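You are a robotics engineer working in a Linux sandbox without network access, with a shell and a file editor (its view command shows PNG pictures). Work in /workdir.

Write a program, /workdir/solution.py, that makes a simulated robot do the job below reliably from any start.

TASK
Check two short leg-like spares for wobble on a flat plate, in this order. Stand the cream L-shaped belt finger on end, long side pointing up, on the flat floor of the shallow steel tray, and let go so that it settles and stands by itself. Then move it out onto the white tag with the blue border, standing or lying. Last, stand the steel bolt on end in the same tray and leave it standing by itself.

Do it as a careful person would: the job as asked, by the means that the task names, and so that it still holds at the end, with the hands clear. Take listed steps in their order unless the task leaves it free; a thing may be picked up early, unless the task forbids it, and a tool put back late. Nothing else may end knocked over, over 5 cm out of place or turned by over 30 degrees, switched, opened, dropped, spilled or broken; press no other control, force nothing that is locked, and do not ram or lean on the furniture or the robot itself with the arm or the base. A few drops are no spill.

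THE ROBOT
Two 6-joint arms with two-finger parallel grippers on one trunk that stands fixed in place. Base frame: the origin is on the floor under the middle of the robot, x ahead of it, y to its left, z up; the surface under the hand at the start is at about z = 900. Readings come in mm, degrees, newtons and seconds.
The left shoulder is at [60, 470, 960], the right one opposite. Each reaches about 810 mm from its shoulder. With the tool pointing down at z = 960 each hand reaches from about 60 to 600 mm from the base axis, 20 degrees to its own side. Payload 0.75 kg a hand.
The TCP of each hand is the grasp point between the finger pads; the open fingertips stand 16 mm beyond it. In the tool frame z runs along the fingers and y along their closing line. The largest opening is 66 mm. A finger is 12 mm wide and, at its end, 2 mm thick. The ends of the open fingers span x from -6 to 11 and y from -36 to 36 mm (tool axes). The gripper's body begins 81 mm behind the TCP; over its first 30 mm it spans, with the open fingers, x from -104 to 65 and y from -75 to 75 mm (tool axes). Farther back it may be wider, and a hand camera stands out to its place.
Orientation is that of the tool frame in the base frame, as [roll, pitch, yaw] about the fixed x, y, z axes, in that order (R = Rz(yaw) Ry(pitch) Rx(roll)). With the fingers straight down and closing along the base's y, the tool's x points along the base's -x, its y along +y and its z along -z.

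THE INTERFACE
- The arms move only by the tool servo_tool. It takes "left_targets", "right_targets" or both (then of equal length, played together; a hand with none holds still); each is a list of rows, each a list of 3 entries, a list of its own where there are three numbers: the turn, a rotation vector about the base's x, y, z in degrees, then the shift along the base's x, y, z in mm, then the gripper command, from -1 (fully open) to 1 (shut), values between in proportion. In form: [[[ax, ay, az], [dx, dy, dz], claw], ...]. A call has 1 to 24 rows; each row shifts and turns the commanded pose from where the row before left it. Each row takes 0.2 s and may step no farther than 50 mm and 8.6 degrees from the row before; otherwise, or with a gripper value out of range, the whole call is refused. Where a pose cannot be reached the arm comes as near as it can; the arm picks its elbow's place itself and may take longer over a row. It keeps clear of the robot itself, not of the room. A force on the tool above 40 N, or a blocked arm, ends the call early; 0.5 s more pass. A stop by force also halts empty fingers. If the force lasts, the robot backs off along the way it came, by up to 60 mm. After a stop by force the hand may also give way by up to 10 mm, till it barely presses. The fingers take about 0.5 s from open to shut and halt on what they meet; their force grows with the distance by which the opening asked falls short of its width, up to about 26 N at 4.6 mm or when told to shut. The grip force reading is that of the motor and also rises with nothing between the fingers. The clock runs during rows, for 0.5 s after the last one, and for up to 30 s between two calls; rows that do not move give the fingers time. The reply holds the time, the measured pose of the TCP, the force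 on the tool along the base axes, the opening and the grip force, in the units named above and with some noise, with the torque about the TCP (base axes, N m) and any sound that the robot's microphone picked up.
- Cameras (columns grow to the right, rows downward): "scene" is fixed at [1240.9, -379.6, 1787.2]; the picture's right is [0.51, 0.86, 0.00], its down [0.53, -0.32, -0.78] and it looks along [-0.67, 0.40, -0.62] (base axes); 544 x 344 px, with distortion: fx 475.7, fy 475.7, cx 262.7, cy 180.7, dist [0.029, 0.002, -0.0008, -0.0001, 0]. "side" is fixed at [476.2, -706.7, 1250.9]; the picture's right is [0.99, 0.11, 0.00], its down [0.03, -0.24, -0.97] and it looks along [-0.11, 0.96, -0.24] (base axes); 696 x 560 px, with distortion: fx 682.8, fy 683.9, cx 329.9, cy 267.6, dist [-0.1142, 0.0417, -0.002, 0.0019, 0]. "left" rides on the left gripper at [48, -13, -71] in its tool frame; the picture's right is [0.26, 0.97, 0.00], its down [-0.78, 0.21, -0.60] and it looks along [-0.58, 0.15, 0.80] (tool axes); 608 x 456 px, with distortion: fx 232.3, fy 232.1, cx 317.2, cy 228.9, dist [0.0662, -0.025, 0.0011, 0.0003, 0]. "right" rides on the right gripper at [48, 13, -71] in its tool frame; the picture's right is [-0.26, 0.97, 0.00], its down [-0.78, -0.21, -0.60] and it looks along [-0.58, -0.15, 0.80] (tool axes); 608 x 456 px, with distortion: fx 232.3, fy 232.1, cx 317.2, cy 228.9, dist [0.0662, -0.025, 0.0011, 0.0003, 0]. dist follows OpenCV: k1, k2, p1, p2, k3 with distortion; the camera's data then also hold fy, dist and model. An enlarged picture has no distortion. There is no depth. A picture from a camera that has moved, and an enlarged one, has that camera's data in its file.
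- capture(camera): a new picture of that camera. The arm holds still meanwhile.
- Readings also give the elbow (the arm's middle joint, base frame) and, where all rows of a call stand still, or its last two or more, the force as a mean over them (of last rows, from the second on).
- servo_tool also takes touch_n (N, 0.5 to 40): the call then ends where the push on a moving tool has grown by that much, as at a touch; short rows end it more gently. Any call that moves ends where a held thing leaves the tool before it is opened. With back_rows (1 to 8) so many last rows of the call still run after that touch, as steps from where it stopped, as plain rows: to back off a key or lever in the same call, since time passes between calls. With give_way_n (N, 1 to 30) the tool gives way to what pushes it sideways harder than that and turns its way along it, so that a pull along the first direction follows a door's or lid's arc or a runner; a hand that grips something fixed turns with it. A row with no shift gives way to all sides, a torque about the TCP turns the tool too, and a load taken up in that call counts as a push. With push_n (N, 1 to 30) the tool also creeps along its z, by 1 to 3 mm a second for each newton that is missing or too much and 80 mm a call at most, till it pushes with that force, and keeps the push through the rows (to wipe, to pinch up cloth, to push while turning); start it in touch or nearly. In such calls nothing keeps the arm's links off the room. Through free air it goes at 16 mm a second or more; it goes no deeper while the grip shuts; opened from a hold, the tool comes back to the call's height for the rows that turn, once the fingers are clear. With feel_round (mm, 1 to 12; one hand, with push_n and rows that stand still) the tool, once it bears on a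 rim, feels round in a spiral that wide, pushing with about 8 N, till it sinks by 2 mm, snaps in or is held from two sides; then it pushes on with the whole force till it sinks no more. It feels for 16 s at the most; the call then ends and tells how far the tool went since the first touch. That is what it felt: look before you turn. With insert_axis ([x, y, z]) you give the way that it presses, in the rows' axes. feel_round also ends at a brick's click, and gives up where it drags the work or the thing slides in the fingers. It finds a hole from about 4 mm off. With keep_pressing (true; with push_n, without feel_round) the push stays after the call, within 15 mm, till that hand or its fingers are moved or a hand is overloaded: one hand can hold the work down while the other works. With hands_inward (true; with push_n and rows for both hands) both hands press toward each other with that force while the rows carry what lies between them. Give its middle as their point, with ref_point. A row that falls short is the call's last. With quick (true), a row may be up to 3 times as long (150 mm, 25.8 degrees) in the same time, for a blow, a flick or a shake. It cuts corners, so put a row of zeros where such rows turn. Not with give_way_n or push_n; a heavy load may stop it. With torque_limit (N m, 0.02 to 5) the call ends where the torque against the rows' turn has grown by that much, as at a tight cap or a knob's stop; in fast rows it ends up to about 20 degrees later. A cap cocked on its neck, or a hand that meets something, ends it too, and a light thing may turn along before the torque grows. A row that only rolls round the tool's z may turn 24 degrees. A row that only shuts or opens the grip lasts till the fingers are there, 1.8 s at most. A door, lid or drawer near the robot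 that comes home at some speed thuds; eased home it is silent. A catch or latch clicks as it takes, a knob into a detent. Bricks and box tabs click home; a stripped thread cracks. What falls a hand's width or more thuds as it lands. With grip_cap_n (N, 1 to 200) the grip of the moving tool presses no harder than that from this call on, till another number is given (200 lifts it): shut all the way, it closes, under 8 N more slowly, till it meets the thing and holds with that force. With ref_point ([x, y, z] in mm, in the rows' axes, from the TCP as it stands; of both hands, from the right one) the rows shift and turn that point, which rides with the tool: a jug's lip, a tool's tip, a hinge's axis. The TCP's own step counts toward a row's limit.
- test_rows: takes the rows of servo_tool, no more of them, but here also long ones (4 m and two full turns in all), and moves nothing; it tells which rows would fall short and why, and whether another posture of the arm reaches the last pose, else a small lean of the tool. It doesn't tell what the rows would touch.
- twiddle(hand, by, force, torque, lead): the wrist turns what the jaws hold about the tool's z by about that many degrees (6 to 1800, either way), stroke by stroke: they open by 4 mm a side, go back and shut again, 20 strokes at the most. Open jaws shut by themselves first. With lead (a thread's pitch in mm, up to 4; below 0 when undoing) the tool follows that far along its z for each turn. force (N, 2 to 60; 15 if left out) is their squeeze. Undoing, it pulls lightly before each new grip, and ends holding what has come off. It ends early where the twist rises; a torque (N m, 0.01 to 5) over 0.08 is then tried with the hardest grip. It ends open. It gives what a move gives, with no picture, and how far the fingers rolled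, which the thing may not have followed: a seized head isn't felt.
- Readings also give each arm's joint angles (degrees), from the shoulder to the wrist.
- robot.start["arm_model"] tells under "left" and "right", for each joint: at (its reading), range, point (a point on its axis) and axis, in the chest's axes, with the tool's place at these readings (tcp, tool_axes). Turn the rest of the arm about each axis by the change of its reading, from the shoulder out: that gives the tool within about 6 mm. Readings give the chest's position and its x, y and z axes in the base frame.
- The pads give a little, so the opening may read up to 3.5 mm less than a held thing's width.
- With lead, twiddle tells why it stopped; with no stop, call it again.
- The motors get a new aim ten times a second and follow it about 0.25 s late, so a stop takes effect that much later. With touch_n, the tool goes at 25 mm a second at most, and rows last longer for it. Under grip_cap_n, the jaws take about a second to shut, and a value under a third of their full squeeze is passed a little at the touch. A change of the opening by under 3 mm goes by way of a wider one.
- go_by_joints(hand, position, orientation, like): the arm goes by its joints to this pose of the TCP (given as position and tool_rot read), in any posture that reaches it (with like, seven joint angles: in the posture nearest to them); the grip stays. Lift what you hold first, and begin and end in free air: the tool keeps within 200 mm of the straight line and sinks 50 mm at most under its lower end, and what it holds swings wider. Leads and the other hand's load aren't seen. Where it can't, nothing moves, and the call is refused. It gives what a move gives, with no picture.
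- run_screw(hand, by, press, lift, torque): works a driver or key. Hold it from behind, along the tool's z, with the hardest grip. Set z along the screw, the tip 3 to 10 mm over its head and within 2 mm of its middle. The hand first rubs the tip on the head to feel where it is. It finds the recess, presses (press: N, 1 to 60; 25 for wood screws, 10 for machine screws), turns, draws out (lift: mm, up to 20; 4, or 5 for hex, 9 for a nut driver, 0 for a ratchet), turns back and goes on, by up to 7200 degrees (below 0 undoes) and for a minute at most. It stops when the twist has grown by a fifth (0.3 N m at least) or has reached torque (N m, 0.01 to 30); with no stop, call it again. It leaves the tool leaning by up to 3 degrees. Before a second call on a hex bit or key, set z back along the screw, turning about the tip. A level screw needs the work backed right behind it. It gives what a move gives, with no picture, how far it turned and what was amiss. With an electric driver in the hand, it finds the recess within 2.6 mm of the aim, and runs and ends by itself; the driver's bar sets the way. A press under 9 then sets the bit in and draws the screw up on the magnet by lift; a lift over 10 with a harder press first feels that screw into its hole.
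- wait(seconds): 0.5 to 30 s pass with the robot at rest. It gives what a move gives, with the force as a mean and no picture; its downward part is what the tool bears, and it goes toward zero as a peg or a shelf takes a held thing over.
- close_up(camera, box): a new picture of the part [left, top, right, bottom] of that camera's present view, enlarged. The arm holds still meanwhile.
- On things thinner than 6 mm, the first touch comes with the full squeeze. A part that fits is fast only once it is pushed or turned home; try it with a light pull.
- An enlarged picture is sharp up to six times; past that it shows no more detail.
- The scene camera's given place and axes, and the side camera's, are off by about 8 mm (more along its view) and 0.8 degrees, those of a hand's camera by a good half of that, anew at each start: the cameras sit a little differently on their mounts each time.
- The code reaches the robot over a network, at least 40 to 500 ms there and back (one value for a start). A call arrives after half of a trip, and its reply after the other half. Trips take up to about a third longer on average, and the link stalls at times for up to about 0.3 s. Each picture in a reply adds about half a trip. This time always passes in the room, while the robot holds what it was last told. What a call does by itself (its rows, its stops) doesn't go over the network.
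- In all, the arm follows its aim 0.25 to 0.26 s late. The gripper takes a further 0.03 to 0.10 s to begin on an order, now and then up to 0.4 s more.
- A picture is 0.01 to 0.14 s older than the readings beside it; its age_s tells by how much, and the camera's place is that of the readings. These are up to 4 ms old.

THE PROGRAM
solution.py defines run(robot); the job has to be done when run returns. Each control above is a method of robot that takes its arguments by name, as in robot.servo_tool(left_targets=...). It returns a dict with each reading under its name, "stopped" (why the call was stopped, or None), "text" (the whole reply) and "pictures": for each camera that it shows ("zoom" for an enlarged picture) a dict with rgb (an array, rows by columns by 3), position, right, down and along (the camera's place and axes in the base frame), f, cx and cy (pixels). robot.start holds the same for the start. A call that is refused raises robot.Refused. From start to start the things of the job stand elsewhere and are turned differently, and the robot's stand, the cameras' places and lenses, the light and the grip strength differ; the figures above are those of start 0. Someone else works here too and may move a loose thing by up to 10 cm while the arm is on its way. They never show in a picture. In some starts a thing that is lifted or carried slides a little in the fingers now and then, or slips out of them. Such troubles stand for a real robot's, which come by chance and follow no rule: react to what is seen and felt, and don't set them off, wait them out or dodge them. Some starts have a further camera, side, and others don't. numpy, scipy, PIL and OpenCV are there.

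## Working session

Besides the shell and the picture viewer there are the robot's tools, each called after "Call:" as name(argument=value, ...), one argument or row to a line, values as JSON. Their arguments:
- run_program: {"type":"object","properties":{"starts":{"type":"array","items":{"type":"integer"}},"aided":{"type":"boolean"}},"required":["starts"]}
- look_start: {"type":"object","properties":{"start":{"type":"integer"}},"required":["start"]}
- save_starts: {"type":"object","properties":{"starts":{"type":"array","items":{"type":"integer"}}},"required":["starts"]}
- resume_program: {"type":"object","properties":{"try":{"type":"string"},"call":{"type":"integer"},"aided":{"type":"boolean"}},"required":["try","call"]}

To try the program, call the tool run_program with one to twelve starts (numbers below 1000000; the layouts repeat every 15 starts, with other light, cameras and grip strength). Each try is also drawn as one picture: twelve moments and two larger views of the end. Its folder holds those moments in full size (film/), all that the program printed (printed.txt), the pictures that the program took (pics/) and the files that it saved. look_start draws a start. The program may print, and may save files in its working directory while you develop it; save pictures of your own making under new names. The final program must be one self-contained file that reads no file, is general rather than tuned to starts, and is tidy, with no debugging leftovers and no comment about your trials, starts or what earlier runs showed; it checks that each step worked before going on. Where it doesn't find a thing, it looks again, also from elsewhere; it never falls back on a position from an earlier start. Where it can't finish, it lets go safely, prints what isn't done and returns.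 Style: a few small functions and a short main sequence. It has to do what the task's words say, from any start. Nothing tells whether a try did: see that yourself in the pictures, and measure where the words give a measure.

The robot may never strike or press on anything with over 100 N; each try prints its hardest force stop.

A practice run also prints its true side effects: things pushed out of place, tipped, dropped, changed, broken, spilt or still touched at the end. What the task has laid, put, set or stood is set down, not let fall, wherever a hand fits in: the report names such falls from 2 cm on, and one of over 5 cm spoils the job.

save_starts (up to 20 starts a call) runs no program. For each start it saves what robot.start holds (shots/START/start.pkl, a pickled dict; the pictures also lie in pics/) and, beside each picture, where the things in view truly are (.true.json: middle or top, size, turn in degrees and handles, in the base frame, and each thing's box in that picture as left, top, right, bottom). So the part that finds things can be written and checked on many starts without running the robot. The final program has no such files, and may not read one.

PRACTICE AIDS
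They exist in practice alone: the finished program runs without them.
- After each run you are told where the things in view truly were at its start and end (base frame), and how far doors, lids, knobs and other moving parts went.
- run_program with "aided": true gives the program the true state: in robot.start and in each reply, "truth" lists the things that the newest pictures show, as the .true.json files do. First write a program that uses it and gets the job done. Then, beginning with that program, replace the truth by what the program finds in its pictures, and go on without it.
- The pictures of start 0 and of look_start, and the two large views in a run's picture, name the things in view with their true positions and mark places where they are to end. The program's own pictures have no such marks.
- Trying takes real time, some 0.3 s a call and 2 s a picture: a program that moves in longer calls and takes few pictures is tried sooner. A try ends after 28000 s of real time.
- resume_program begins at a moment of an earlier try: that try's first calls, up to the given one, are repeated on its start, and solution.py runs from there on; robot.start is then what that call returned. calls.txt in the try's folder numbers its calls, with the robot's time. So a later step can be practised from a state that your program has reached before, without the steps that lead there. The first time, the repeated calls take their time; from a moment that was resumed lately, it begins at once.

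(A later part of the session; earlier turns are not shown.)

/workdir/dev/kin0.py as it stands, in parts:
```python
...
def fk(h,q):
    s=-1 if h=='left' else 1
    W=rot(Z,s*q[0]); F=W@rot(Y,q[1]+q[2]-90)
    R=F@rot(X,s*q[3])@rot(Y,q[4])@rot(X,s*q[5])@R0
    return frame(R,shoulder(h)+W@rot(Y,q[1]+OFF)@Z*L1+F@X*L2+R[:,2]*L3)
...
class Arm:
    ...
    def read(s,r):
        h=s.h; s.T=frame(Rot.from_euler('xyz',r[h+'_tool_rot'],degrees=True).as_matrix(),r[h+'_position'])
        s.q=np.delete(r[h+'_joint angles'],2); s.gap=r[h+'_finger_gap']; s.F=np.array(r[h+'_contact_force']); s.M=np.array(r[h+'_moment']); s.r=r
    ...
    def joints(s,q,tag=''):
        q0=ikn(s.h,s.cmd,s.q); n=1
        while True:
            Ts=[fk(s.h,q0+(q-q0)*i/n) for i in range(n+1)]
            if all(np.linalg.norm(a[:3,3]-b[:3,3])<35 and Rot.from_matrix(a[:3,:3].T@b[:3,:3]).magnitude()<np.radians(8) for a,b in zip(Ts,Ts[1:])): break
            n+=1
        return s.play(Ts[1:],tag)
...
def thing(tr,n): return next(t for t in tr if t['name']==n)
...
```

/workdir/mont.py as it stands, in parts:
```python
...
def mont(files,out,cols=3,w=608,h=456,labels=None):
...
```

View /workdir/m.png

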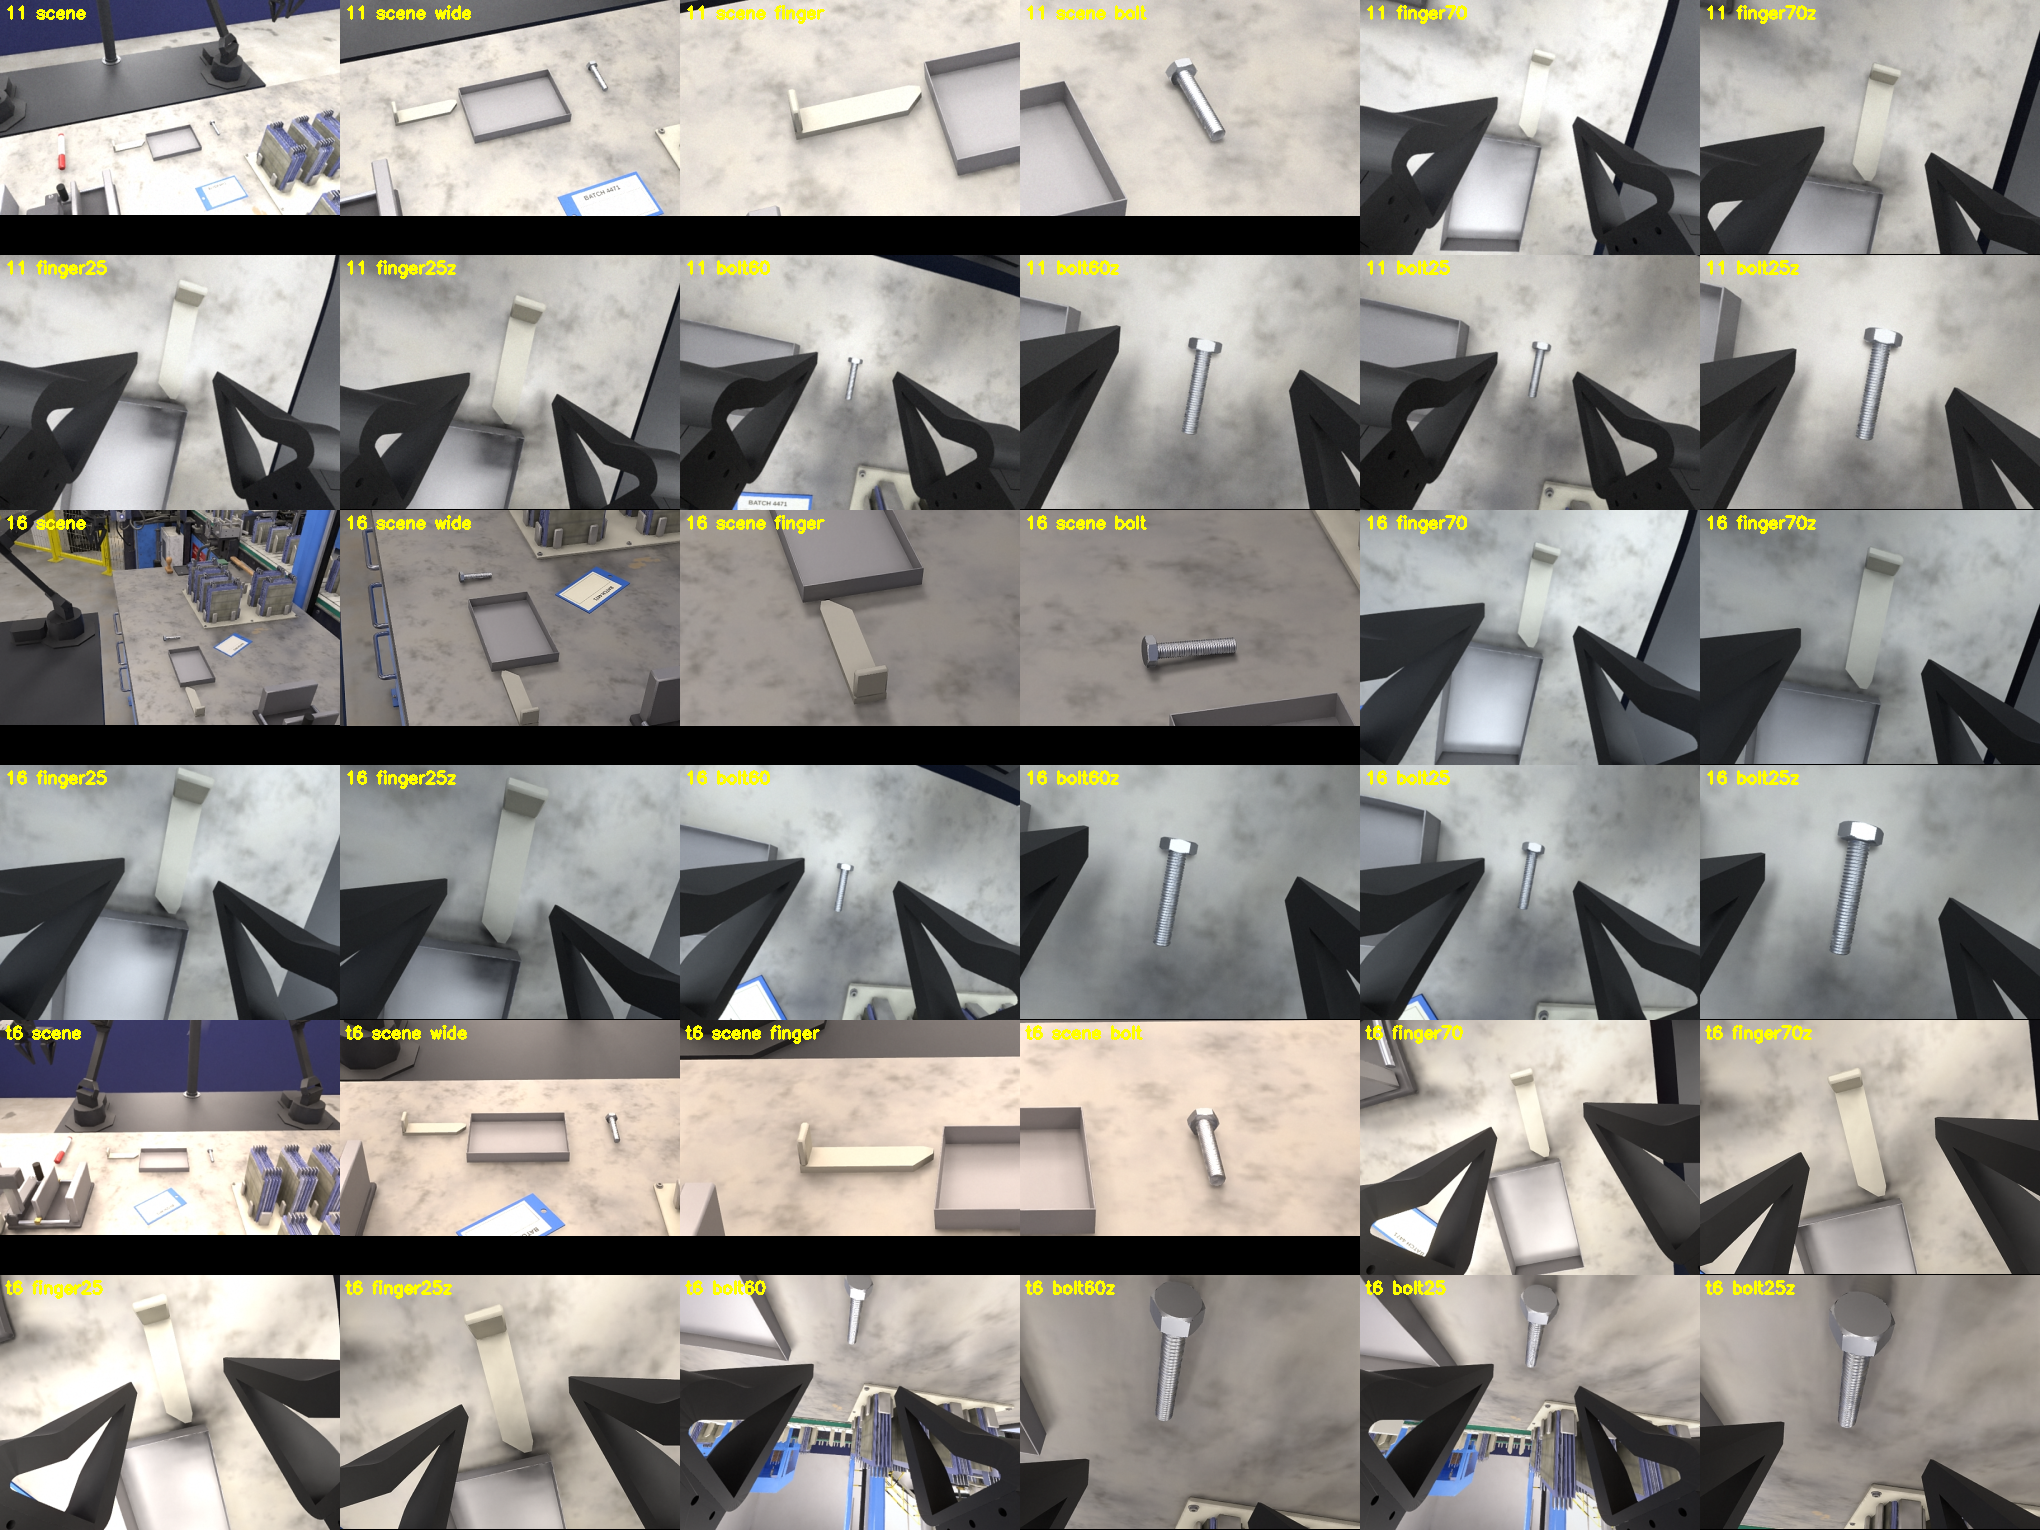

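```bash
cd /workdir; cat > dev/data.py <<'E'
import pickle,glob,sys,numpy as np,cv2
sys.path.insert(0,'/workdir'); from mont import mont
np.set_printoptions(precision=2,suppress=True,linewidth=200)
def pics(pat,tag=None):
    out=[]
    for d in sorted(glob.glob('/workdir/runs/'+pat)):
        for e in pickle.load(open(d+'/log.pkl','rb')):
            if e['kind']=='pic' and (tag is None or e['tag'] in tag): e['run']=d.split('/')[-1]; out.append(e)
    return out
E
python3 - <<'E'
import sys; sys.path.insert(0,'/workdir/dev')
from data import *
ims=[]
for e in pics('007*',['finger70z','scene wide']):
    I=np.log(e['pic']['rgb'].astype(np.float32)+12)
    L=cv2.GaussianBlur(I.mean(2),(0,0),0.9); C=cv2.GaussianBlur(I[...,1]-0.3*I[...,0]-0.7*I[...,2],(0,0),1.4)
    g=lambda A:np.hypot(cv2.Sobel(A,cv2.CV_32F,1,0),cv2.Sobel(A,cv2.CV_32F,0,1))/8
    v=lambda A:cv2.cvtColor(np.clip(A,0,255).astype(np.uint8),cv2.COLOR_GRAY2BGR)
    ims+=[v(128+(C-np.median(C))*1200),v(g(L)*8000),v(g(C)*24000)]
    print(e['run'],e['tag'],np.median(g(L)),np.median(g(C)))
mont(ims,'m.png',cols=6,w=340,h=255)
E
```

```text
007_start11 scene wide 0.006698646 0.0014004903
007_start11 finger70z 0.0071241865 0.0017492005
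007_start16 scene wide 0.0069650235 0.0010997395
007_start16 finger70z 0.0053866077 0.0011454492
007_start6 scene wide 0.0052481997 0.0008695524
007_start6 finger70z 0.0043716086 0.0007804134
```

View /workdir/m.png

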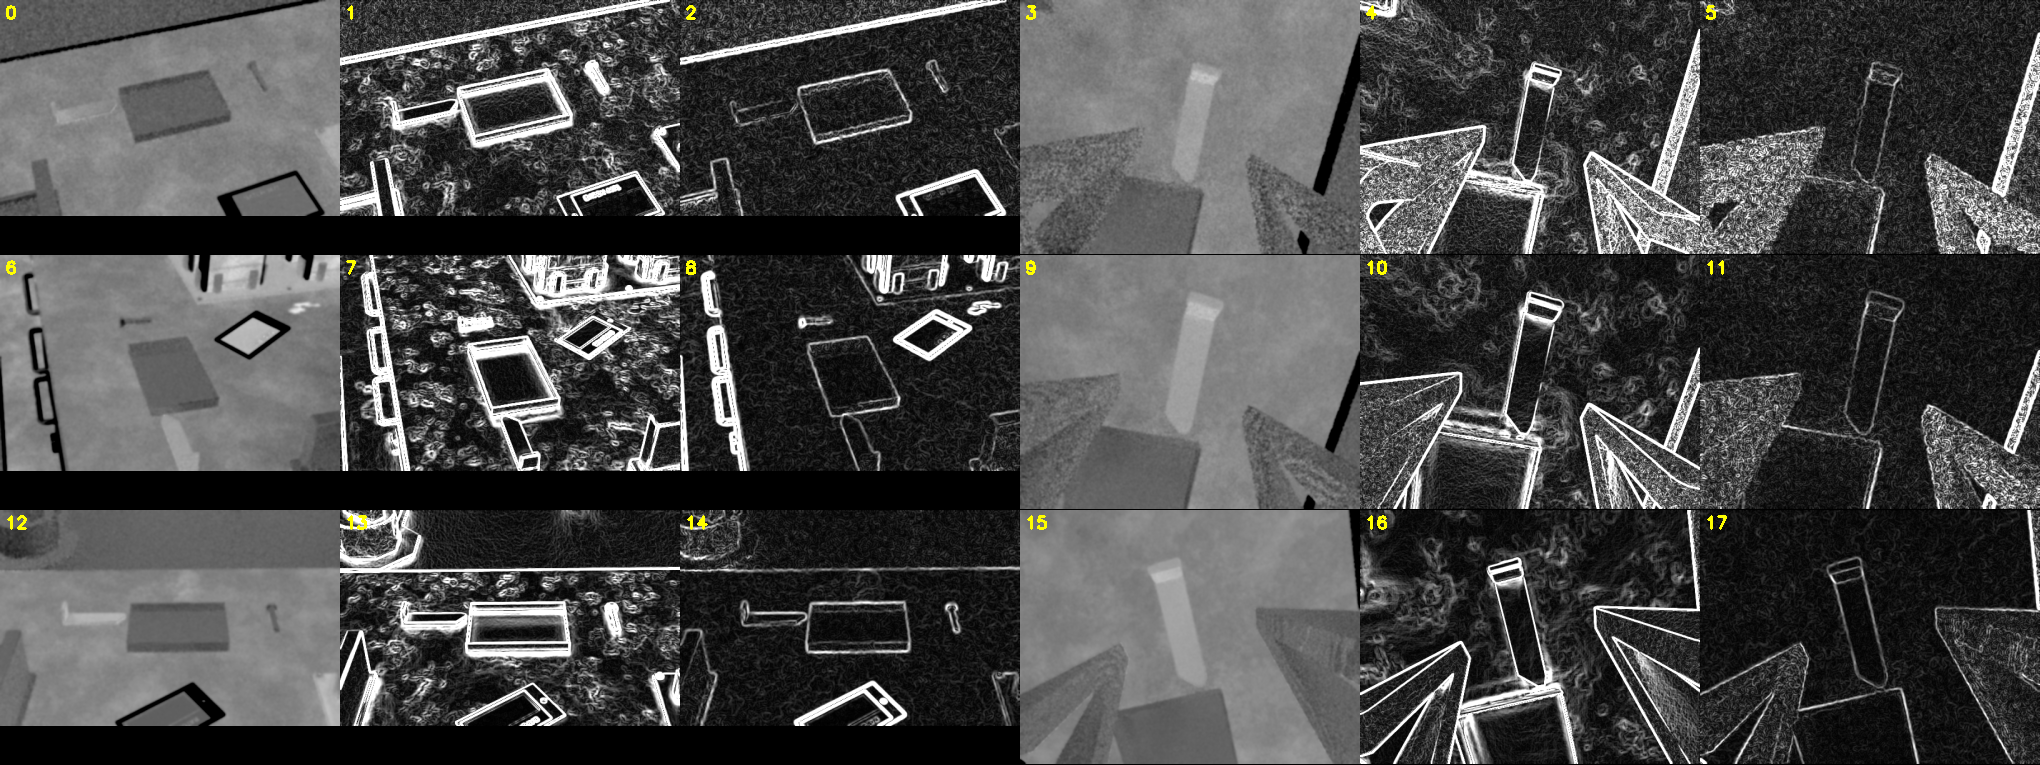

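```bash
cd /workdir; cat > dev/exp6.py <<'E'
def run(robot):
    log=[]
    a=Arm(robot,'right',log)
    q0=np.array([25,25,65,-30,55,40.]); a.joints(q0)
    f=lambda v:' '.join('%5.1f'%x for x in v)
    q=q0.copy(); print('start',f(q-a.q))
    for j,steps in [(1,[-6,-1,-1,1,1,1,1,1,1,6,-1,-1,-1,-1,-1,-3]),(2,[-6,-1,1,1,1,1,6,-1,-1,-1,-1]),(4,[-20,-1,1,1,1,20,-1,-1,-1]),(0,[5,-.5,-.5,-.5,-4])]:
        for s in steps:
            q[j]+=s; b=a.q.copy(); a.joints(q); print(j,'%5.1f'%s,'moved',f(a.q-b),' e',f(q-a.q))
    b=a.q.copy(); a.read(robot.wait(seconds=10)); print('wait moved',f(a.q-b),' e',f(q-a.q))
    for k in range(3):
        for qq in ([45,5,100,-60,40,80.],q0):
            T=fk('right',np.array(qq)); r=robot.go_by_joints(hand='right',position=T[:3,3].tolist(),orientation=Rot.from_matrix(T[:3,:3]).as_euler('xyz',degrees=True).tolist(),like=np.insert(qq,2,0).tolist()) if k==2 else a.joints(np.array(qq))
            a.read(r); print('big',k,f(np.array(qq)-a.q),np.round(a.T[:3,3]-T[:3,3],1),r['time'])
E
cat dev/kin0.py dev/exp6.py > solution.py
```

```text
(no output)
```

Call:
run_program(
  starts=[2],
)

```text
start 2: the program ran to its end; ended at 58 s after 49 calls; force stops 0; side effects: none; picture: runs/008_start2/film.png
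truly, at the start (base frame, mm): spare belt finger middle [412.0, -231.0, 915.0], turned 0.0 degrees; weighing tray inside top [440.0, -100.0, 901.0], turned 0.0 degrees; batch tag middle [652.0, -144.0, 901.0], turned 42.0 degrees; bolt middle [420.0, 50.0, 909.0], turned 0.0 degrees; marker pen middle [380.0, -430.0, 909.0], turned 0.0 degrees; weighing tray middle [440.0, -100.0, 909.0], turned 0.0 degrees; gauge jaw middle [610.0, -394.0, 952.0], slid to 0.0 (shut 27.0, open 0.0); setting block middle [570.0, -555.0, 950.0], turned 0.0 degrees; plate group middle [625.0, 130.0, 983.0], turned 0.0 degrees; plate group middle [625.0, 205.0, 983.0], turned 0.0 degrees; plate group middle [625.0, 280.0, 983.0], turned 0.0 degrees; test button middle [720.0, -500.0, 950.0], slid to -0.0 (shut 0.0, open 4.0)
truly, at the end (base frame, mm): spare belt finger middle [412.0, -231.0, 915.0], turned 0.0 degrees; weighing tray inside top [440.0, -100.0, 901.0], turned 0.0 degrees; batch tag middle [652.0, -144.0, 901.0], turned 42.0 degrees; bolt middle [420.0, 50.0, 909.0], turned 0.0 degrees; gauge jaw middle [610.0, -394.0, 952.0], slid to 0.0 (shut 27.0, open 0.0); test button middle [720.0, -500.0, 950.0], slid to -0.0 (shut 0.0, open 4.0); weighing tray middle [440.0, -100.0, 909.0], turned 0.0 degrees; setting block middle [570.0, -555.0, 950.0], turned 0.0 degrees; tester power switch middle [720.0, -552.0, 955.0], turned to 0.0 degrees (shut 0.0, open 60.0); front test probe middle [807.0, -497.0, 1182.0], slid to -0.0 (shut 0.0, open 3.0); probe arm middle [850.0, -500.0, 1148.0], turned to 100.0 degrees (shut 0.0, open 100.0); marker pen middle [380.0, -430.0, 909.0], turned 0.0 degrees; rear test probe middle [893.0, -497.0, 1182.0], slid to -0.0 (shut 0.0,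 open 3.0); plate group middle [625.0, 130.0, 983.0], turned 0.0 degrees; plate group middle [625.0, 205.0, 983.0], turned 0.0 degrees; plate group middle [625.0, 280.0, 983.0], turned 0.0 degrees
truly, parts that move: gauge jaw slides from 27 (shut) to 0 (open) mm: 0 at the start, 0 to 0 on the way, 0 at the end; test button slides from 0 (shut) to 4 (open) mm: -0 at the start, -0 to -0 on the way, -0 at the end; tester power switch turns from 0 (shut) to 60 (open) degrees: 0 at the start, 0 to 0 on the way, 0 at the end; probe arm turns from 0 (shut) to 100 (open) degrees: 100 at the start, 100 to 100 on the way, 100 at the end; index button slides from 0 (shut) to 4 (open) mm: -0 at the start, -0 to -0 on the way, -0 at the end; front test probe slides from 0 (shut) to 3 (open) mm: -0 at the start, -0 to -0 on the way, -0 at the end; rear test probe slides from 0 (shut) to 3 (open) mm: -0 at the start, -0 to -0 on the way, -0 at the end
  0.0  -0.1   0.0   0.0  e   0.0  -1.9  -0.3   0.2   0.4  -0.1
2   1.0 moved  -0.1   0.0   0.8   0.2   0.0  -0.2  e   0.1  -1.9  -0.1   0.0   0.4   0.1
2   1.0 moved   0.0   0.0   1.2   0.0   0.0   0.0  e   0.1  -1.9  -0.3   0.0   0.4   0.1
2   1.0 moved   0.0   0.0   1.1   0.0  -0.3   0.2  e   0.1  -1.9  -0.4   0.0   0.7  -0.1
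2   6.0 moved   0.0   0.1   5.5   0.0   0.2  -0.1  e   0.1  -2.0   0.1   0.0   0.5   0.0
2  -1.0 moved   0.0  -0.1  -0.1   0.5   0.3  -0.5  e   0.1  -1.9  -0.8  -0.5   0.2   0.5
2  -1.0 moved   0.0   0.0  -1.0  -0.3  -0.2   0.3  e   0.1  -1.9  -0.8  -0.2   0.4   0.2
2  -1.0 moved   0.0   0.0  -0.8  -0.2   0.1   0.1  e   0.1  -1.9  -1.0   0.0   0.3   0.1
2  -1.0 moved   0.0  -0.1  -1.2   0.1  -0.1   0.0  e   0.1  -1.8  -0.8  -0.1   0.4   0.1
4 -20.0 moved  -0.1   0.0  -0.3   0.1 -19.7  -0.1  e   0.2  -1.8  -0.5  -0.2   0.1   0.2
4  -1.0 moved   0.0   0.0   0.0   0.4  -0.9  -0.4  e   0.2  -1.8  -0.5  -0.6   0.0   0.6
4   1.0 moved  -0.1  -0.1   0.0   0.2  -0.1  -0.3  e   0.3  -1.7  -0.5  -0.8   1.1   0.9
4   1.0 moved   0.0   0.0   0.0   0.0   1.1   0.0  e   0.3  -1.7  -0.5  -0.8   1.0   0.9
4   1.0 moved   0.0   0.0   0.0  -0.1   1.1   0.1  e   0.3  -1.7  -0.5  -0.7   0.9   0.8
4  20.0 moved   0.2   0.0   0.0  -0.7  19.9   0.6  e   0.1  -1.7  -0.5   0.0   1.0   0.2
4  -1.0 moved   0.0   0.0   0.0   0.2   0.0  -0.1  e   0.1  -1.7  -0.5  -0.2   0.0   0.3
4  -1.0 moved   0.0  -0.1   0.0   0.1  -0.9   0.0  e   0.1  -1.6  -0.5  -0.3  -0.1   0.3
4  -1.0 moved   0.0   0.0   0.0  -0.1  -1.1   0.2  e   0.1  -1.6  -0.5  -0.2   0.0   0.1
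0   5.0 moved   5.0   0.1  -0.1   0.0  -0.1   0.0  e   0.1  -1.7  -0.4  -0.2   0.1   0.1
0  -0.5 moved  -0.2  -0.1   0.0   0.0   0.0  -0.4  e  -0.2  -1.6  -0.4  -0.2   0.1   0.5
0  -0.5 moved  -0.6   0.0   0.0   0.1  -0.1   0.0  e  -0.1  -1.6  -0.4  -0.3   0.2   0.5
0  -0.5 moved  -0.5   0.0   0.0   0.0   0.0   0.0  e  -0.1  -1.6  -0.4  -0.3   0.2   0.5
0  -4.0 moved  -4.0  -0.1   0.1  -0.1  -0.1   0.1  e  -0.1  -1.5  -0.5  -0.2   0.3   0.4
wait moved  -0.1  -0.2   0.0   0.0   0.0   0.0  e   0.0  -1.3  -0.5  -0.2   0.3   0.4
big 0   0.5  -1.9   0.7  -0.6   0.0   0.9 [  4.7   0.7 -12.2] 49.6
big 0  -0.3   0.4  -1.0   0.2   0.5   0.0 [-3.2  1.7 -1.5] 51.4
big 1   0.4  -1.7   0.4  -0.3   0.0   0.5 [  4.1  -0.  -12.6] 53.2
big 1  -0.3   0.7  -1.6   0.2   0.8  -0.1 [-4.   1.4 -2.1] 54.9
big 2   0.3  -2.5   0.4  -0.6  -0.2   0.4 [  4.3   0.9 -20.5] 56.4
big 2  -0.2  -0.2  -1.2   0.3   0.4  -0.4 [-2.4  0.9 -9.2] 57.9
```

```bash
cd /workdir; d=$(ls -d runs/* | tail -1); head -24 $d/printed.txt | cut -c1-300
```

```text
start   0.2   0.2  -0.6  -0.9  -0.1   0.9
1  -6.0 moved   0.0  -3.9   0.3  -0.7  -0.9   0.6  e   0.2  -1.9  -0.9  -0.2   0.8   0.3
1  -1.0 moved   0.0  -0.9   0.0   0.1   0.0  -0.1  e   0.2  -2.0  -0.9  -0.3   0.8   0.4
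1  -1.0 moved   0.0  -0.9   0.0   0.2   0.2  -0.2  e   0.2  -2.1  -0.9  -0.5   0.6   0.6
1   1.0 moved   0.0  -0.1   0.0  -0.2  -0.4   0.3  e   0.2  -1.0  -0.9  -0.3   1.0   0.3
1   1.0 moved   0.0  -0.1   0.0   0.0   0.0   0.0  e   0.2   0.1  -0.9  -0.3   1.0   0.3
1   1.0 moved   0.0   0.7   0.0   0.1   0.0  -0.1  e   0.2   0.4  -0.9  -0.4   1.0   0.4
1   1.0 moved   0.0   0.7   0.0  -0.3   0.0   0.1  e   0.2   0.7  -0.9  -0.1   1.0   0.3
1   1.0 moved   0.0   1.3   0.0   0.1   0.2  -0.1  e   0.2   0.4  -0.9  -0.2   0.8   0.4
1   1.0 moved   0.0   1.3  -0.1   0.0   0.2   0.0  e   0.2   0.1  -0.8  -0.2   0.6   0.4
1   6.0 moved   0.0   5.3   0.2  -0.1  -0.1   0.4  e   0.2   0.8  -1.0  -0.1   0.7   0.0
1  -1.0 moved   0.0   0.1   0.1   0.1  -0.2  -0.2  e   0.2  -0.3  -1.1  -0.2   0.9   0.2
1  -1.0 moved   0.0   0.0   0.0   0.0   0.0   0.1  e   0.2  -1.3  -1.1  -0.2   0.9   0.1
1  -1.0 moved   0.0  -0.1   0.0  -0.1   0.4   0.0  e   0.2  -2.2  -1.1  -0.1   0.5   0.1
1  -1.0 moved   0.0  -1.0  -0.3   0.2   0.1  -0.3  e   0.2  -2.2  -0.8  -0.3   0.4   0.4
1  -1.0 moved   0.1  -1.0   0.0  -0.3   0.0   0.4  e   0.1  -2.2  -0.8   0.0   0.4   0.0
1  -3.0 moved   0.2  -3.0   0.0  -0.1  -0.1   0.4  e  -0.1  -2.2  -0.8   0.1   0.5  -0.4
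2  -6.0 moved   0.0  -0.2  -5.7   0.0   0.1  -0.2  e  -0.1  -2.0  -1.1   0.1   0.4  -0.2
2  -1.0 moved   0.0  -0.1  -0.8   0.0   0.0  -0.1  e  -0.1  -1.9  -1.3   0.1   0.4  -0.1
2   1.0 moved  -0.1   0.0   0.0  -0.1   0.0   0.0  e   0.0  -1.9  -0.3   0.2   0.4  -0.1
2   1.0 moved  -0.1   0.0   0.8   0.2   0.0  -0.2  e   0.1  -1.9  -0.1   0.0   0.4   0.1
2   1.0 moved   0.0   0.0   1.2   0.0   0.0   0.0  e   0.1  -1.9  -0.3   0.0   0.4   0.1
2   1.0 moved   0.0   0.0   1.1   0.0  -0.3   0.2  e   0.1  -1.9  -0.4   0.0   0.7  -0.1
2   6.0 moved   0.0   0.1   5.5   0.0   0.2  -0.1  e   0.1  -2.0   0.1   0.0   0.5   0.0
```

```bash
mkdir -p /workdir/src; cd /workdir; cat > src/a_head.py <<'E'
"""Stand the belt finger in the tray, move it onto the tag, then stand the bolt in the tray.

Things are found by fitting their outlines to enlarged pictures. A lying part is gripped with the
hand leaning one way and set down with it leaning the other way, which stands the part on end.
Poses are 4 x 4 matrices in the base frame, lengths are in mm and angles in degrees.
"""
from collections import namedtuple
from itertools import product

import cv2
import numpy as np
from scipy.ndimage import map_coordinates
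from scipy.spatial import ConvexHull
from scipy.spatial.transform import Rotation

BENCH = 900.0
X, Y, Z = np.eye(3)


class Setback(Exception):
    """A step did not work out; looking again and repeating it may help."""


# ---------------------------------------------------------------- geometry

def spin(axis, degrees=1.0):
    return Rotation.from_rotvec(np.asarray(axis, float) * degrees, degrees=True).as_matrix()


def pose(rotation=np.eye(3), position=(0, 0, 0)):
    result = np.eye(4)
    result[:3, :3], result[:3, 3] = rotation, position
    return result


def inverse(a):
    return np.linalg.inv(a)


def apply(a, points):
    return np.asarray(points, float) @ a[:3, :3].T + a[:3, 3]


def shifted(a, by):
    return pose(a[:3, :3], a[:3, 3] + by)


def turned(a, rotation, about):
    return pose(rotation @ a[:3, :3], about + rotation @ (a[:3, 3] - about))


def turn_between(a, b):
    """The rotation vector that takes the orientation of pose a to that of pose b."""
    return Rotation.from_matrix(b[:3, :3] @ a[:3, :3].T).as_rotvec(degrees=True)


def aligning(a, b):
    """The smallest rotation that takes direction a to direction b."""
    return Rotation.align_vectors([b], [a])[0].as_matrix()


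def length(v):
    return np.linalg.norm(v, axis=-1)


def unit(v):
    return v / np.maximum(length(v), 1e-9)[..., None]


def heading(v):
    return np.degrees(np.arctan2(v[1], v[0]))


def angle(a, b):
    return np.degrees(np.arccos(np.clip(unit(a) @ unit(b), -1, 1)))


E
cat > src/b_shapes.py <<'E'
# ---------------------------------------------------------------- shapes

def block(xs, ys, zs):
    return np.array(list(product(xs, ys, zs)), float)


def prism(sides, radius, zs):
    turns = (np.arange(sides) + 0.5) * 2 * np.pi / sides
    return np.array([[radius * np.cos(t), radius * np.sin(t), z] for t in turns for z in zs])


def walls(outer, inner, floor, top):
    """Four mitred walls between two rectangles, each given as (x0, x1, y0, y1)."""
    corners = [(0, 2), (1, 2), (1, 3), (0, 3), (0, 2)]
    return [np.array([[box[i], box[j], z] for i, j in corners[k:k + 2]
                      for box, low in ((outer, 0), (inner, floor)) for z in (low, top)]) for k in range(4)]


class Shape:
    """A union of convex solids, with sample points along the edges of all but the fillers."""

    def __init__(self, solids, spacing, fillers=()):
        hulls = [ConvexHull(s) for s in [*solids, *fillers]]
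        self.planes = [np.unique(h.equations.round(5), axis=0) for h in hulls]
        self.corners = np.vstack(solids)
        self.middle = (self.corners.min(0) + self.corners.max(0)) / 2
        self.radius = length(self.corners - self.middle).max()
        samples = []
        for hull in hulls[:len(solids)]:
            for i, k in product(range(len(hull.simplices)), range(3)):
                j = hull.neighbors[i, k]
                a, b = hull.points[np.delete(hull.simplices[i], k)]
                faces = hull.equations[[i, j], :3]
                if i < j and faces[0] @ faces[1] < 0.999:
                    count = int(length(b - a) / spacing + 0.5)
                    samples += [[a + (b - a) * (n + 0.5) / count, unit(b - a), *faces] for n in range(count)]
        self.points, self.along, self.face_a, self.face_b = np.array(samples).transpose(1, 0, 2)
        self.sharp = (self.face_a * self.face_b).sum(1) < 0.8

    def blocks(self, eye, points, upto=1.0):
        """Which rays from the eye through the points meet the shape within that share of the way."""
        met = np.zeros(len(points), bool)
        for planes in self.planes:
            rate = (points - eye) @ planes[:, :3].T
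            at = -(planes[:, :3] @ eye + planes[:, 3]) / np.where(rate == 0, 1e-9, rate)
            enter = np.maximum(np.where(rate < 0, at, 0).max(1), 0)
            met |= enter < np.minimum(np.where(rate >= 0, at, np.inf).min(1), upto)
        return met

    def edges(self, eye):
        """The edge samples seen from the eye: points, directions, and which of them are outlines."""
        rays = eye - self.points
        front_a, front_b = (rays * self.face_a).sum(1) > 0, (rays * self.face_b).sum(1) > 0
        outline = front_a ^ front_b
        seen = np.flatnonzero(outline | (front_a & self.sharp))
        lifted = self.points[seen] + 0.1 * unit(self.face_a + self.face_b)[seen] + 0.5 * unit(rays[seen])
        seen = seen[~self.blocks(eye, lifted)]
        return self.points[seen], self.along[seen], outline[seen]

    def fringe(self, eye, count=40):
        """Points that appear just inside and just outside the outline."""
        points, along, outline = self.edges(eye)
        across = unit(np.cross(along, points - eye))[outline]
        result = []
        for offset, inside in ((2.5, True), (4.0, False)):
            near = np.vstack([points[outline] + offset * across, points[outline] - offset * across])
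            near = near[self.blocks(eye, near, np.inf) == inside]
            result.append(near[np.linspace(0, len(near) - 1, count).astype(int)])
        return result

    def resting(self, rotation, height=BENCH):
        """The pose in which it rests, so turned, with its middle over the origin."""
        middle = rotation @ self.middle
        return pose(rotation, [-middle[0], -middle[1], height - (self.corners @ rotation[2]).min()])


# A part's z runs along its long side from the face it is to stand on; the finger's foot points along x.
Thing = namedtuple("Thing", "name shape rests tint")
FLAT = spin(Y, -90)
BLADE = [(-12, 0), (12, 0), (12, 82), (-2, 98), (-8, 98), (-12, 90)]
FINGER = Thing("belt finger",
               Shape([np.array([[x, y, z] for x in (0, 6) for y, z in BLADE]), block((6, 30), (-12, 12), (0, 6))], 3),
               [FLAT, np.eye(3), spin(X, 90), spin(X, -90), spin(Y, 104.5)], 0.025)
BOLT = Thing("bolt", Shape([prism(6, 9.6, (0, 7)) @ spin(Z, 0).T, prism(16, 5, (7, 57))], 1.6),
             [FLAT, np.eye(3)], None)
TRAY = Thing("tray", Shape(walls((-50, 50, -75, 75), (-49, 49, -74, 74), 1, 18), 5,
                           [block((-49, 49), (-74, 74), (0, 0.8))]), [np.eye(3)], -0.035)
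TAG = Thing("tag", Shape(walls((-60, 60, -35, 35), (-55, 42, -30, 30), 0, 0.5), 5), [np.eye(3)], -0.25)


E
cat > src/c_view.py <<'E'
# ---------------------------------------------------------------- pictures

def blur(image, sigma):
    return cv2.GaussianBlur(image, (0, 0), max(sigma, 0.3))


def camera_pose(picture):
    axes = Rotation.from_matrix(np.array([picture[k] for k in ("right", "down", "along")]).T)
    return pose(axes.as_matrix(), picture["position"])


def pixels(picture, camera, points):
    local = apply(inverse(camera), points)
    return local[..., :2] / np.maximum(local[..., 2:], 1.0) * picture["f"] + [picture["cx"], picture["cy"]]


class View:
    """An enlarged picture, the pose of its camera and the shapes known to stand in the way."""

    def __init__(self, picture, camera, screens=()):
        self.picture, self.camera, self.screens = picture, camera, list(screens)
        self.eye = camera[:3, 3]
        log = np.log(picture["rgb"].astype(np.float32) + 12)
        self.size = np.array(log.shape[1::-1])
        self.light = blur(log.mean(2), 0.8)
        self.tint = blur(log @ np.float32([-0.3, 1, -0.7]), 1.3)       # cream is above the bench, steel below
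        self.slopes = [cv2.Sobel(image, cv2.CV_32F, *order) * gain / 8
                       for image, gain in ((self.light, 1), (self.tint, 4)) for order in ((1, 0), (0, 1))]

    def project(self, points):
        return pixels(self.picture, self.camera, points)

    def scale(self, point):
        """Pixels to the millimetre at that point."""
        return self.picture["f"] / max(apply(inverse(self.camera), point)[2], 1.0)

    def shows(self, points):
        spots = self.project(points)
        seen = np.all((spots > 3) & (spots < self.size - 4), axis=-1)
        for shape, place in self.screens:
            local = inverse(place)
            seen &= ~shape.blocks(apply(local, self.eye), apply(local, points))
        return seen

    def sample(self, image, spots):
        return map_coordinates(image, [spots[..., 1], spots[..., 0]], order=1, mode="nearest")

    def bench_tint(self, centre, reach):
        points = block(*[c + np.linspace(-reach, reach, 25) for c in centre[:2]], [BENCH])
        tints = self.sample(self.tint, self.project(points[self.shows(points)]))
        if len(tints) < 10:
            return np.median(self.tint)
        return tints[np.argmax((np.abs(tints - tints[:, None]) < 0.01).sum(1))]

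    def likeness(self, thing, centre):
        """How much each pixel looks like the thing: by its tint, or for the bolt by its fine detail."""
        tint = self.tint - self.bench_tint(centre, 200)
        if thing.tint is None:
            detail = np.minimum(np.hypot(*self.slopes[:2]) / 0.06, 1)
            return (blur(detail, self.scale(centre)) * (np.abs(tint) < 0.2)).astype(np.float32)
        share = tint / thing.tint
        return np.where(np.abs(share) < 5, np.clip(share, -0.5, 1), 0).astype(np.float32)

    def edge_offsets(self, shape, place, reach):
        """For the visible edge samples: points, image normals, offset to the best edge and its strength."""
        points, along, _ = shape.edges(apply(inverse(place), self.eye))
        points, along = apply(place, points), along @ place[:3, :3].T
        seen = self.shows(points)
        points, along = points[seen], along[seen]
        spots = self.project(points)
        tangents = unit(self.project(points + 0.5 * along) - spots)
        normals = tangents[:, ::-1] * [1, -1]
        steps = np.arange(-reach - 0.5, reach + 1, 0.5)
        grid = (spots[:, None, None] + steps[:, None, None] * normals[:, None, None]
                + np.array([-2.0, 0, 2])[:, None] * tangents[:, None, None])
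        slopes = np.stack([self.sample(s, grid).mean(2) for s in self.slopes], -1).reshape(-1, len(steps), 2, 2)
        across = length((slopes * normals[:, None, None]).sum(-1))
        lengthwise = length((slopes * tangents[:, None, None]).sum(-1))
        clear = np.maximum(across - lengthwise, 0)[:, 1:-1]
        before, peak, after = across[:, :-2], across[:, 1:-1], across[:, 2:]
        strength = clear ** 2 / (clear ** 2 + 0.014 ** 2) * ((peak >= before) & (peak > after))
        offsets = steps[1:-1] + 0.25 * (before - after) / np.minimum(before + after - 2 * peak, -1e-9)
        best = np.arange(len(points)), (strength * np.exp(-(steps[1:-1] / reach) ** 2)).argmax(1)
        return points, normals, np.clip(offsets[best], -reach, reach), strength[best]

    def refine(self, shape, place, spread, axes=np.eye(3), slop=4.0):
        """Fit the edges; spread is how far the pose may be off, along and about the axes."""
        centre = apply(place, shape.middle)
        first = np.clip(slop * self.scale(centre), 3, 16)
        change, fitted = np.zeros(6), place
        for reach in np.round(np.geomspace(first, 2.5, 9) * 2) / 2:
            points, normals, offsets, strength = self.edge_offsets(shape, fitted, reach)
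            if len(points) < 12:
                break
            arms = points - centre - axes @ change[:3]
            moves = [a + 0 * arms for a in axes.T] + [np.radians(np.cross(a, arms)) for a in axes.T]
            spots = self.project(points)
            rates = np.stack([((self.project(points + 0.01 * m) - spots) * normals).sum(1) * 100 for m in moves], 1)
            step, prior = np.zeros(6), 1 / np.square(spread)
            for _ in range(4):
                weight = strength / (1 + ((offsets - rates @ step) / (0.4 * reach)) ** 2) / (0.6 * reach) ** 2
                step = np.linalg.solve(rates.T * weight @ rates + np.diag(prior),
                                       rates.T @ (weight * offsets) - prior * change)
            change += step
            fitted = shifted(turned(place, spin(axes @ change[3:]), centre), axes @ change[:3])
        return fitted

    def support(self, shape, place):
        """The share of the shape's edges that the picture confirms; little if few are in sight."""
        tolerance = max(1.2, 0.4 * self.scale(apply(place, shape.middle)))
        points, _, offsets, strength = self.edge_offsets(shape, place, np.ceil(2 * tolerance))
        expected = len(shape.edges(apply(inverse(place), self.eye))[0])
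        return (strength * np.exp(-0.5 * (offsets / tolerance) ** 2)).sum() / max(len(points), 0.35 * expected, 1)

    def contrast(self, likeness, shape, place, shifts):
        """For each shift of the pose, how much more alike the picture is inside the outline than outside."""
        to_camera = inverse(self.camera)
        offsets = (shifts @ to_camera[:3, :3].T).astype(np.float32)
        means = []
        for points in shape.fringe(apply(inverse(place), self.eye)):
            local = apply(to_camera @ place, points).astype(np.float32)
            gain = np.float32(self.picture["f"]) / np.maximum(offsets[:, 2:] + local[:, 2], 1)
            u, v = ((offsets[:, k, None] + local[:, k]) * gain + np.float32(self.picture[c])
                    for k, c in enumerate(("cx", "cy")))
            means.append(cv2.remap(likeness, u, v, cv2.INTER_NEAREST, borderValue=0).mean(1))
        return means[0] - means[1]

    def best_fit(self, thing, places, shifts, spread, axes=np.eye(3), tries=8):
        """Try each pose at each shift and refine the likeliest; gives the best one's score and pose."""
        shape = thing.shape
        centre = apply(places[0], shape.middle)
        likeness = self.likeness(thing, centre)
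        smooth = blur(likeness, 0.8 * self.scale(centre))
        rough = []
        for place in places:
            scores = self.contrast(smooth, shape, place, shifts)
            rough.append((scores.max(), shifted(place, shifts[scores.argmax()])))
        tried, fits = [], []
        for _, place in sorted(rough, key=lambda r: -r[0]):
            corners = apply(place, shape.corners)
            if len(tried) < tries and all(length(corners - other).max() > 5 for other in tried):
                tried.append(corners)
                place = self.refine(shape, place, spread, axes)
                contrast = self.contrast(likeness, shape, place, np.zeros((1, 3)))[0]
                fits.append((self.support(shape, place) * np.clip(0.4 + contrast / 0.6, 0, 1), place))
        return max(fits, key=lambda f: f[0])

    def search(self, thing, centre, reach, rotations, sag=1.0):
        """Look for the thing resting within reach of the centre; sag scales the camera's unknown error."""
        step = max(2.5, reach / 60)
        line = np.arange(-reach, reach + 0.1, step)
        places = [shifted(thing.shape.resting(r), [*centre[:2], 0]) for r in rotations]
        return self.best_fit(thing, places, block(line, line, [0]), [20, 20, 8, sag, sag, 10])


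def all_rotations(rests, step=8):
    return [spin(Z, yaw) @ rest for rest in rests for yaw in range(0, 360, step)]


E
cat > dev/vis.py <<'E'
import sys; sys.path.insert(0,'/workdir/dev')
from data import *
import time,json
for _f in ('a_head','b_shapes','c_view'): exec(open(f'/workdir/src/{_f}.py').read())
def mkview(p,screens=()):
    if 'dist' in p:
        K=np.array([[p['f'],0,p['cx']],[0,p['fy'],p['cy']],[0,0,1]]); K2=K.copy(); K2[1,1]=p['f']
        p=dict(p,rgb=cv2.undistort(p['rgb'],K,np.array(p['dist']),None,K2))
    return View(p,camera_pose(p),screens)
def draw(v,items,up=1,crop=None):
    im=cv2.resize(v.picture['rgb'][:,:,::-1],None,fx=up,fy=up,interpolation=cv2.INTER_CUBIC); allp=[]
    for k,(sh,T) in enumerate(items):
        P,_,_=sh.edges(apply(inverse(T),v.eye)); P=apply(T,P); s=v.shows(P); uv=(v.project(P)+.5)*up-.5
        for (u,w),ok in zip(uv,s):
            if abs(u)<5000 and abs(w)<5000: cv2.circle(im,(int(u*16),int(w*16)),14,[(0,0,255),(0,200,0),(255,0,255),(0,160,255)][k%4] if ok else (255,128,0),-1,cv2.LINE_AA,4)
        allp.append(uv[s])
    if crop:
        a=np.vstack(allp); lo=np.maximum(a.min(0)-crop,0).astype(int); hi=(a.max(0)+crop).astype(int); im=im[lo[1]:hi[1],lo[0]:hi[0]]
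    return im
NAMES={'belt finger':'spare belt finger','bolt':'bolt','tray':'weighing tray','tag':'batch tag'}
def truth0(run):
    s=int(run.split('start')[-1])%15; d={}
    for f in glob.glob(f'/workdir/shots/{s}/pics/*.true.json'):
        for t in json.load(open(f))['things']: d[t['name']]=t
    return d
E
cat > dev/t1.py <<'E'
from vis import *
ims=[];lab=[]
def one(p,th,c,name):
    v=mkview(p); t=time.time(); s,T=v.search(th,np.array(c),40,all_rotations(th.rests[:1]),2)
    print(name,th.name,'%.2f'%s,apply(T,th.shape.middle),T[:3,2],'%.1fs'%(time.time()-t)); ims.append(draw(v,[(th.shape,T)],2,25)); lab.append(name)
import json
def zp(n):
    p=json.load(open(f'/workdir/runs/002_start0/pics/00{n}_zoom.json')); p['rgb']=cv2.imread(f'/workdir/runs/002_start0/pics/00{n}_zoom.png')[:,:,::-1]; return p
f=[412,-31,900];b=[420,250,900]
one(zp(4),FINGER,f,'z4');one(zp(6),FINGER,f,'z6');one(zp(1),FINGER,f,'z1');one(zp(2),BOLT,b,'z2');one(zp(7),BOLT,b,'z7');one(zp(3),TRAY,[440,100,900],'z3')
for e in pics('007_start16',['finger25z']): one(e['pic'],FINGER,f,'f25')
for e in pics('007_start16',['bolt25z']): one(e['pic'],BOLT,b,'b25')
for e in pics('007_start16',['scene wide']): one(e['pic'],TAG,[610,180,900],'tag')
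mont(ims,'/workdir/m.png',cols=3,w=640,h=520,labels=lab)
E
cd dev && python3 t1.py
```

```text
z4 belt finger 0.73 [426.   -34.61 906.02] [0.02 1.   0.02] 0.5s
z6 belt finger 0.81 [401.3  -29.74 916.69] [0.01 1.   0.  ] 0.4s
z1 belt finger 0.80 [410.94 -29.23 912.81] [-0.  1. -0.] 0.3s
z2 bolt 0.70 [418.11 248.62 903.54] [ 0.99  0.04 -0.09] 0.3s
z7 bolt 0.71 [424.83 274.09 896.02] [ 1.    0.05 -0.03] 0.3s
z3 tray 0.79 [438.25 103.21 905.08] [-0.  0.  1.] 0.6s
f25 belt finger 0.67 [416.   -32.92 924.2 ] [-0.03  1.    0.01] 0.4s
b25 bolt 0.69 [421.62 240.83 908.82] [ 1.    0.04 -0.01] 0.5s
tag tag 0.89 [598.1  156.35 900.75] [0.01 0.01 1.  ] 0.5s
```

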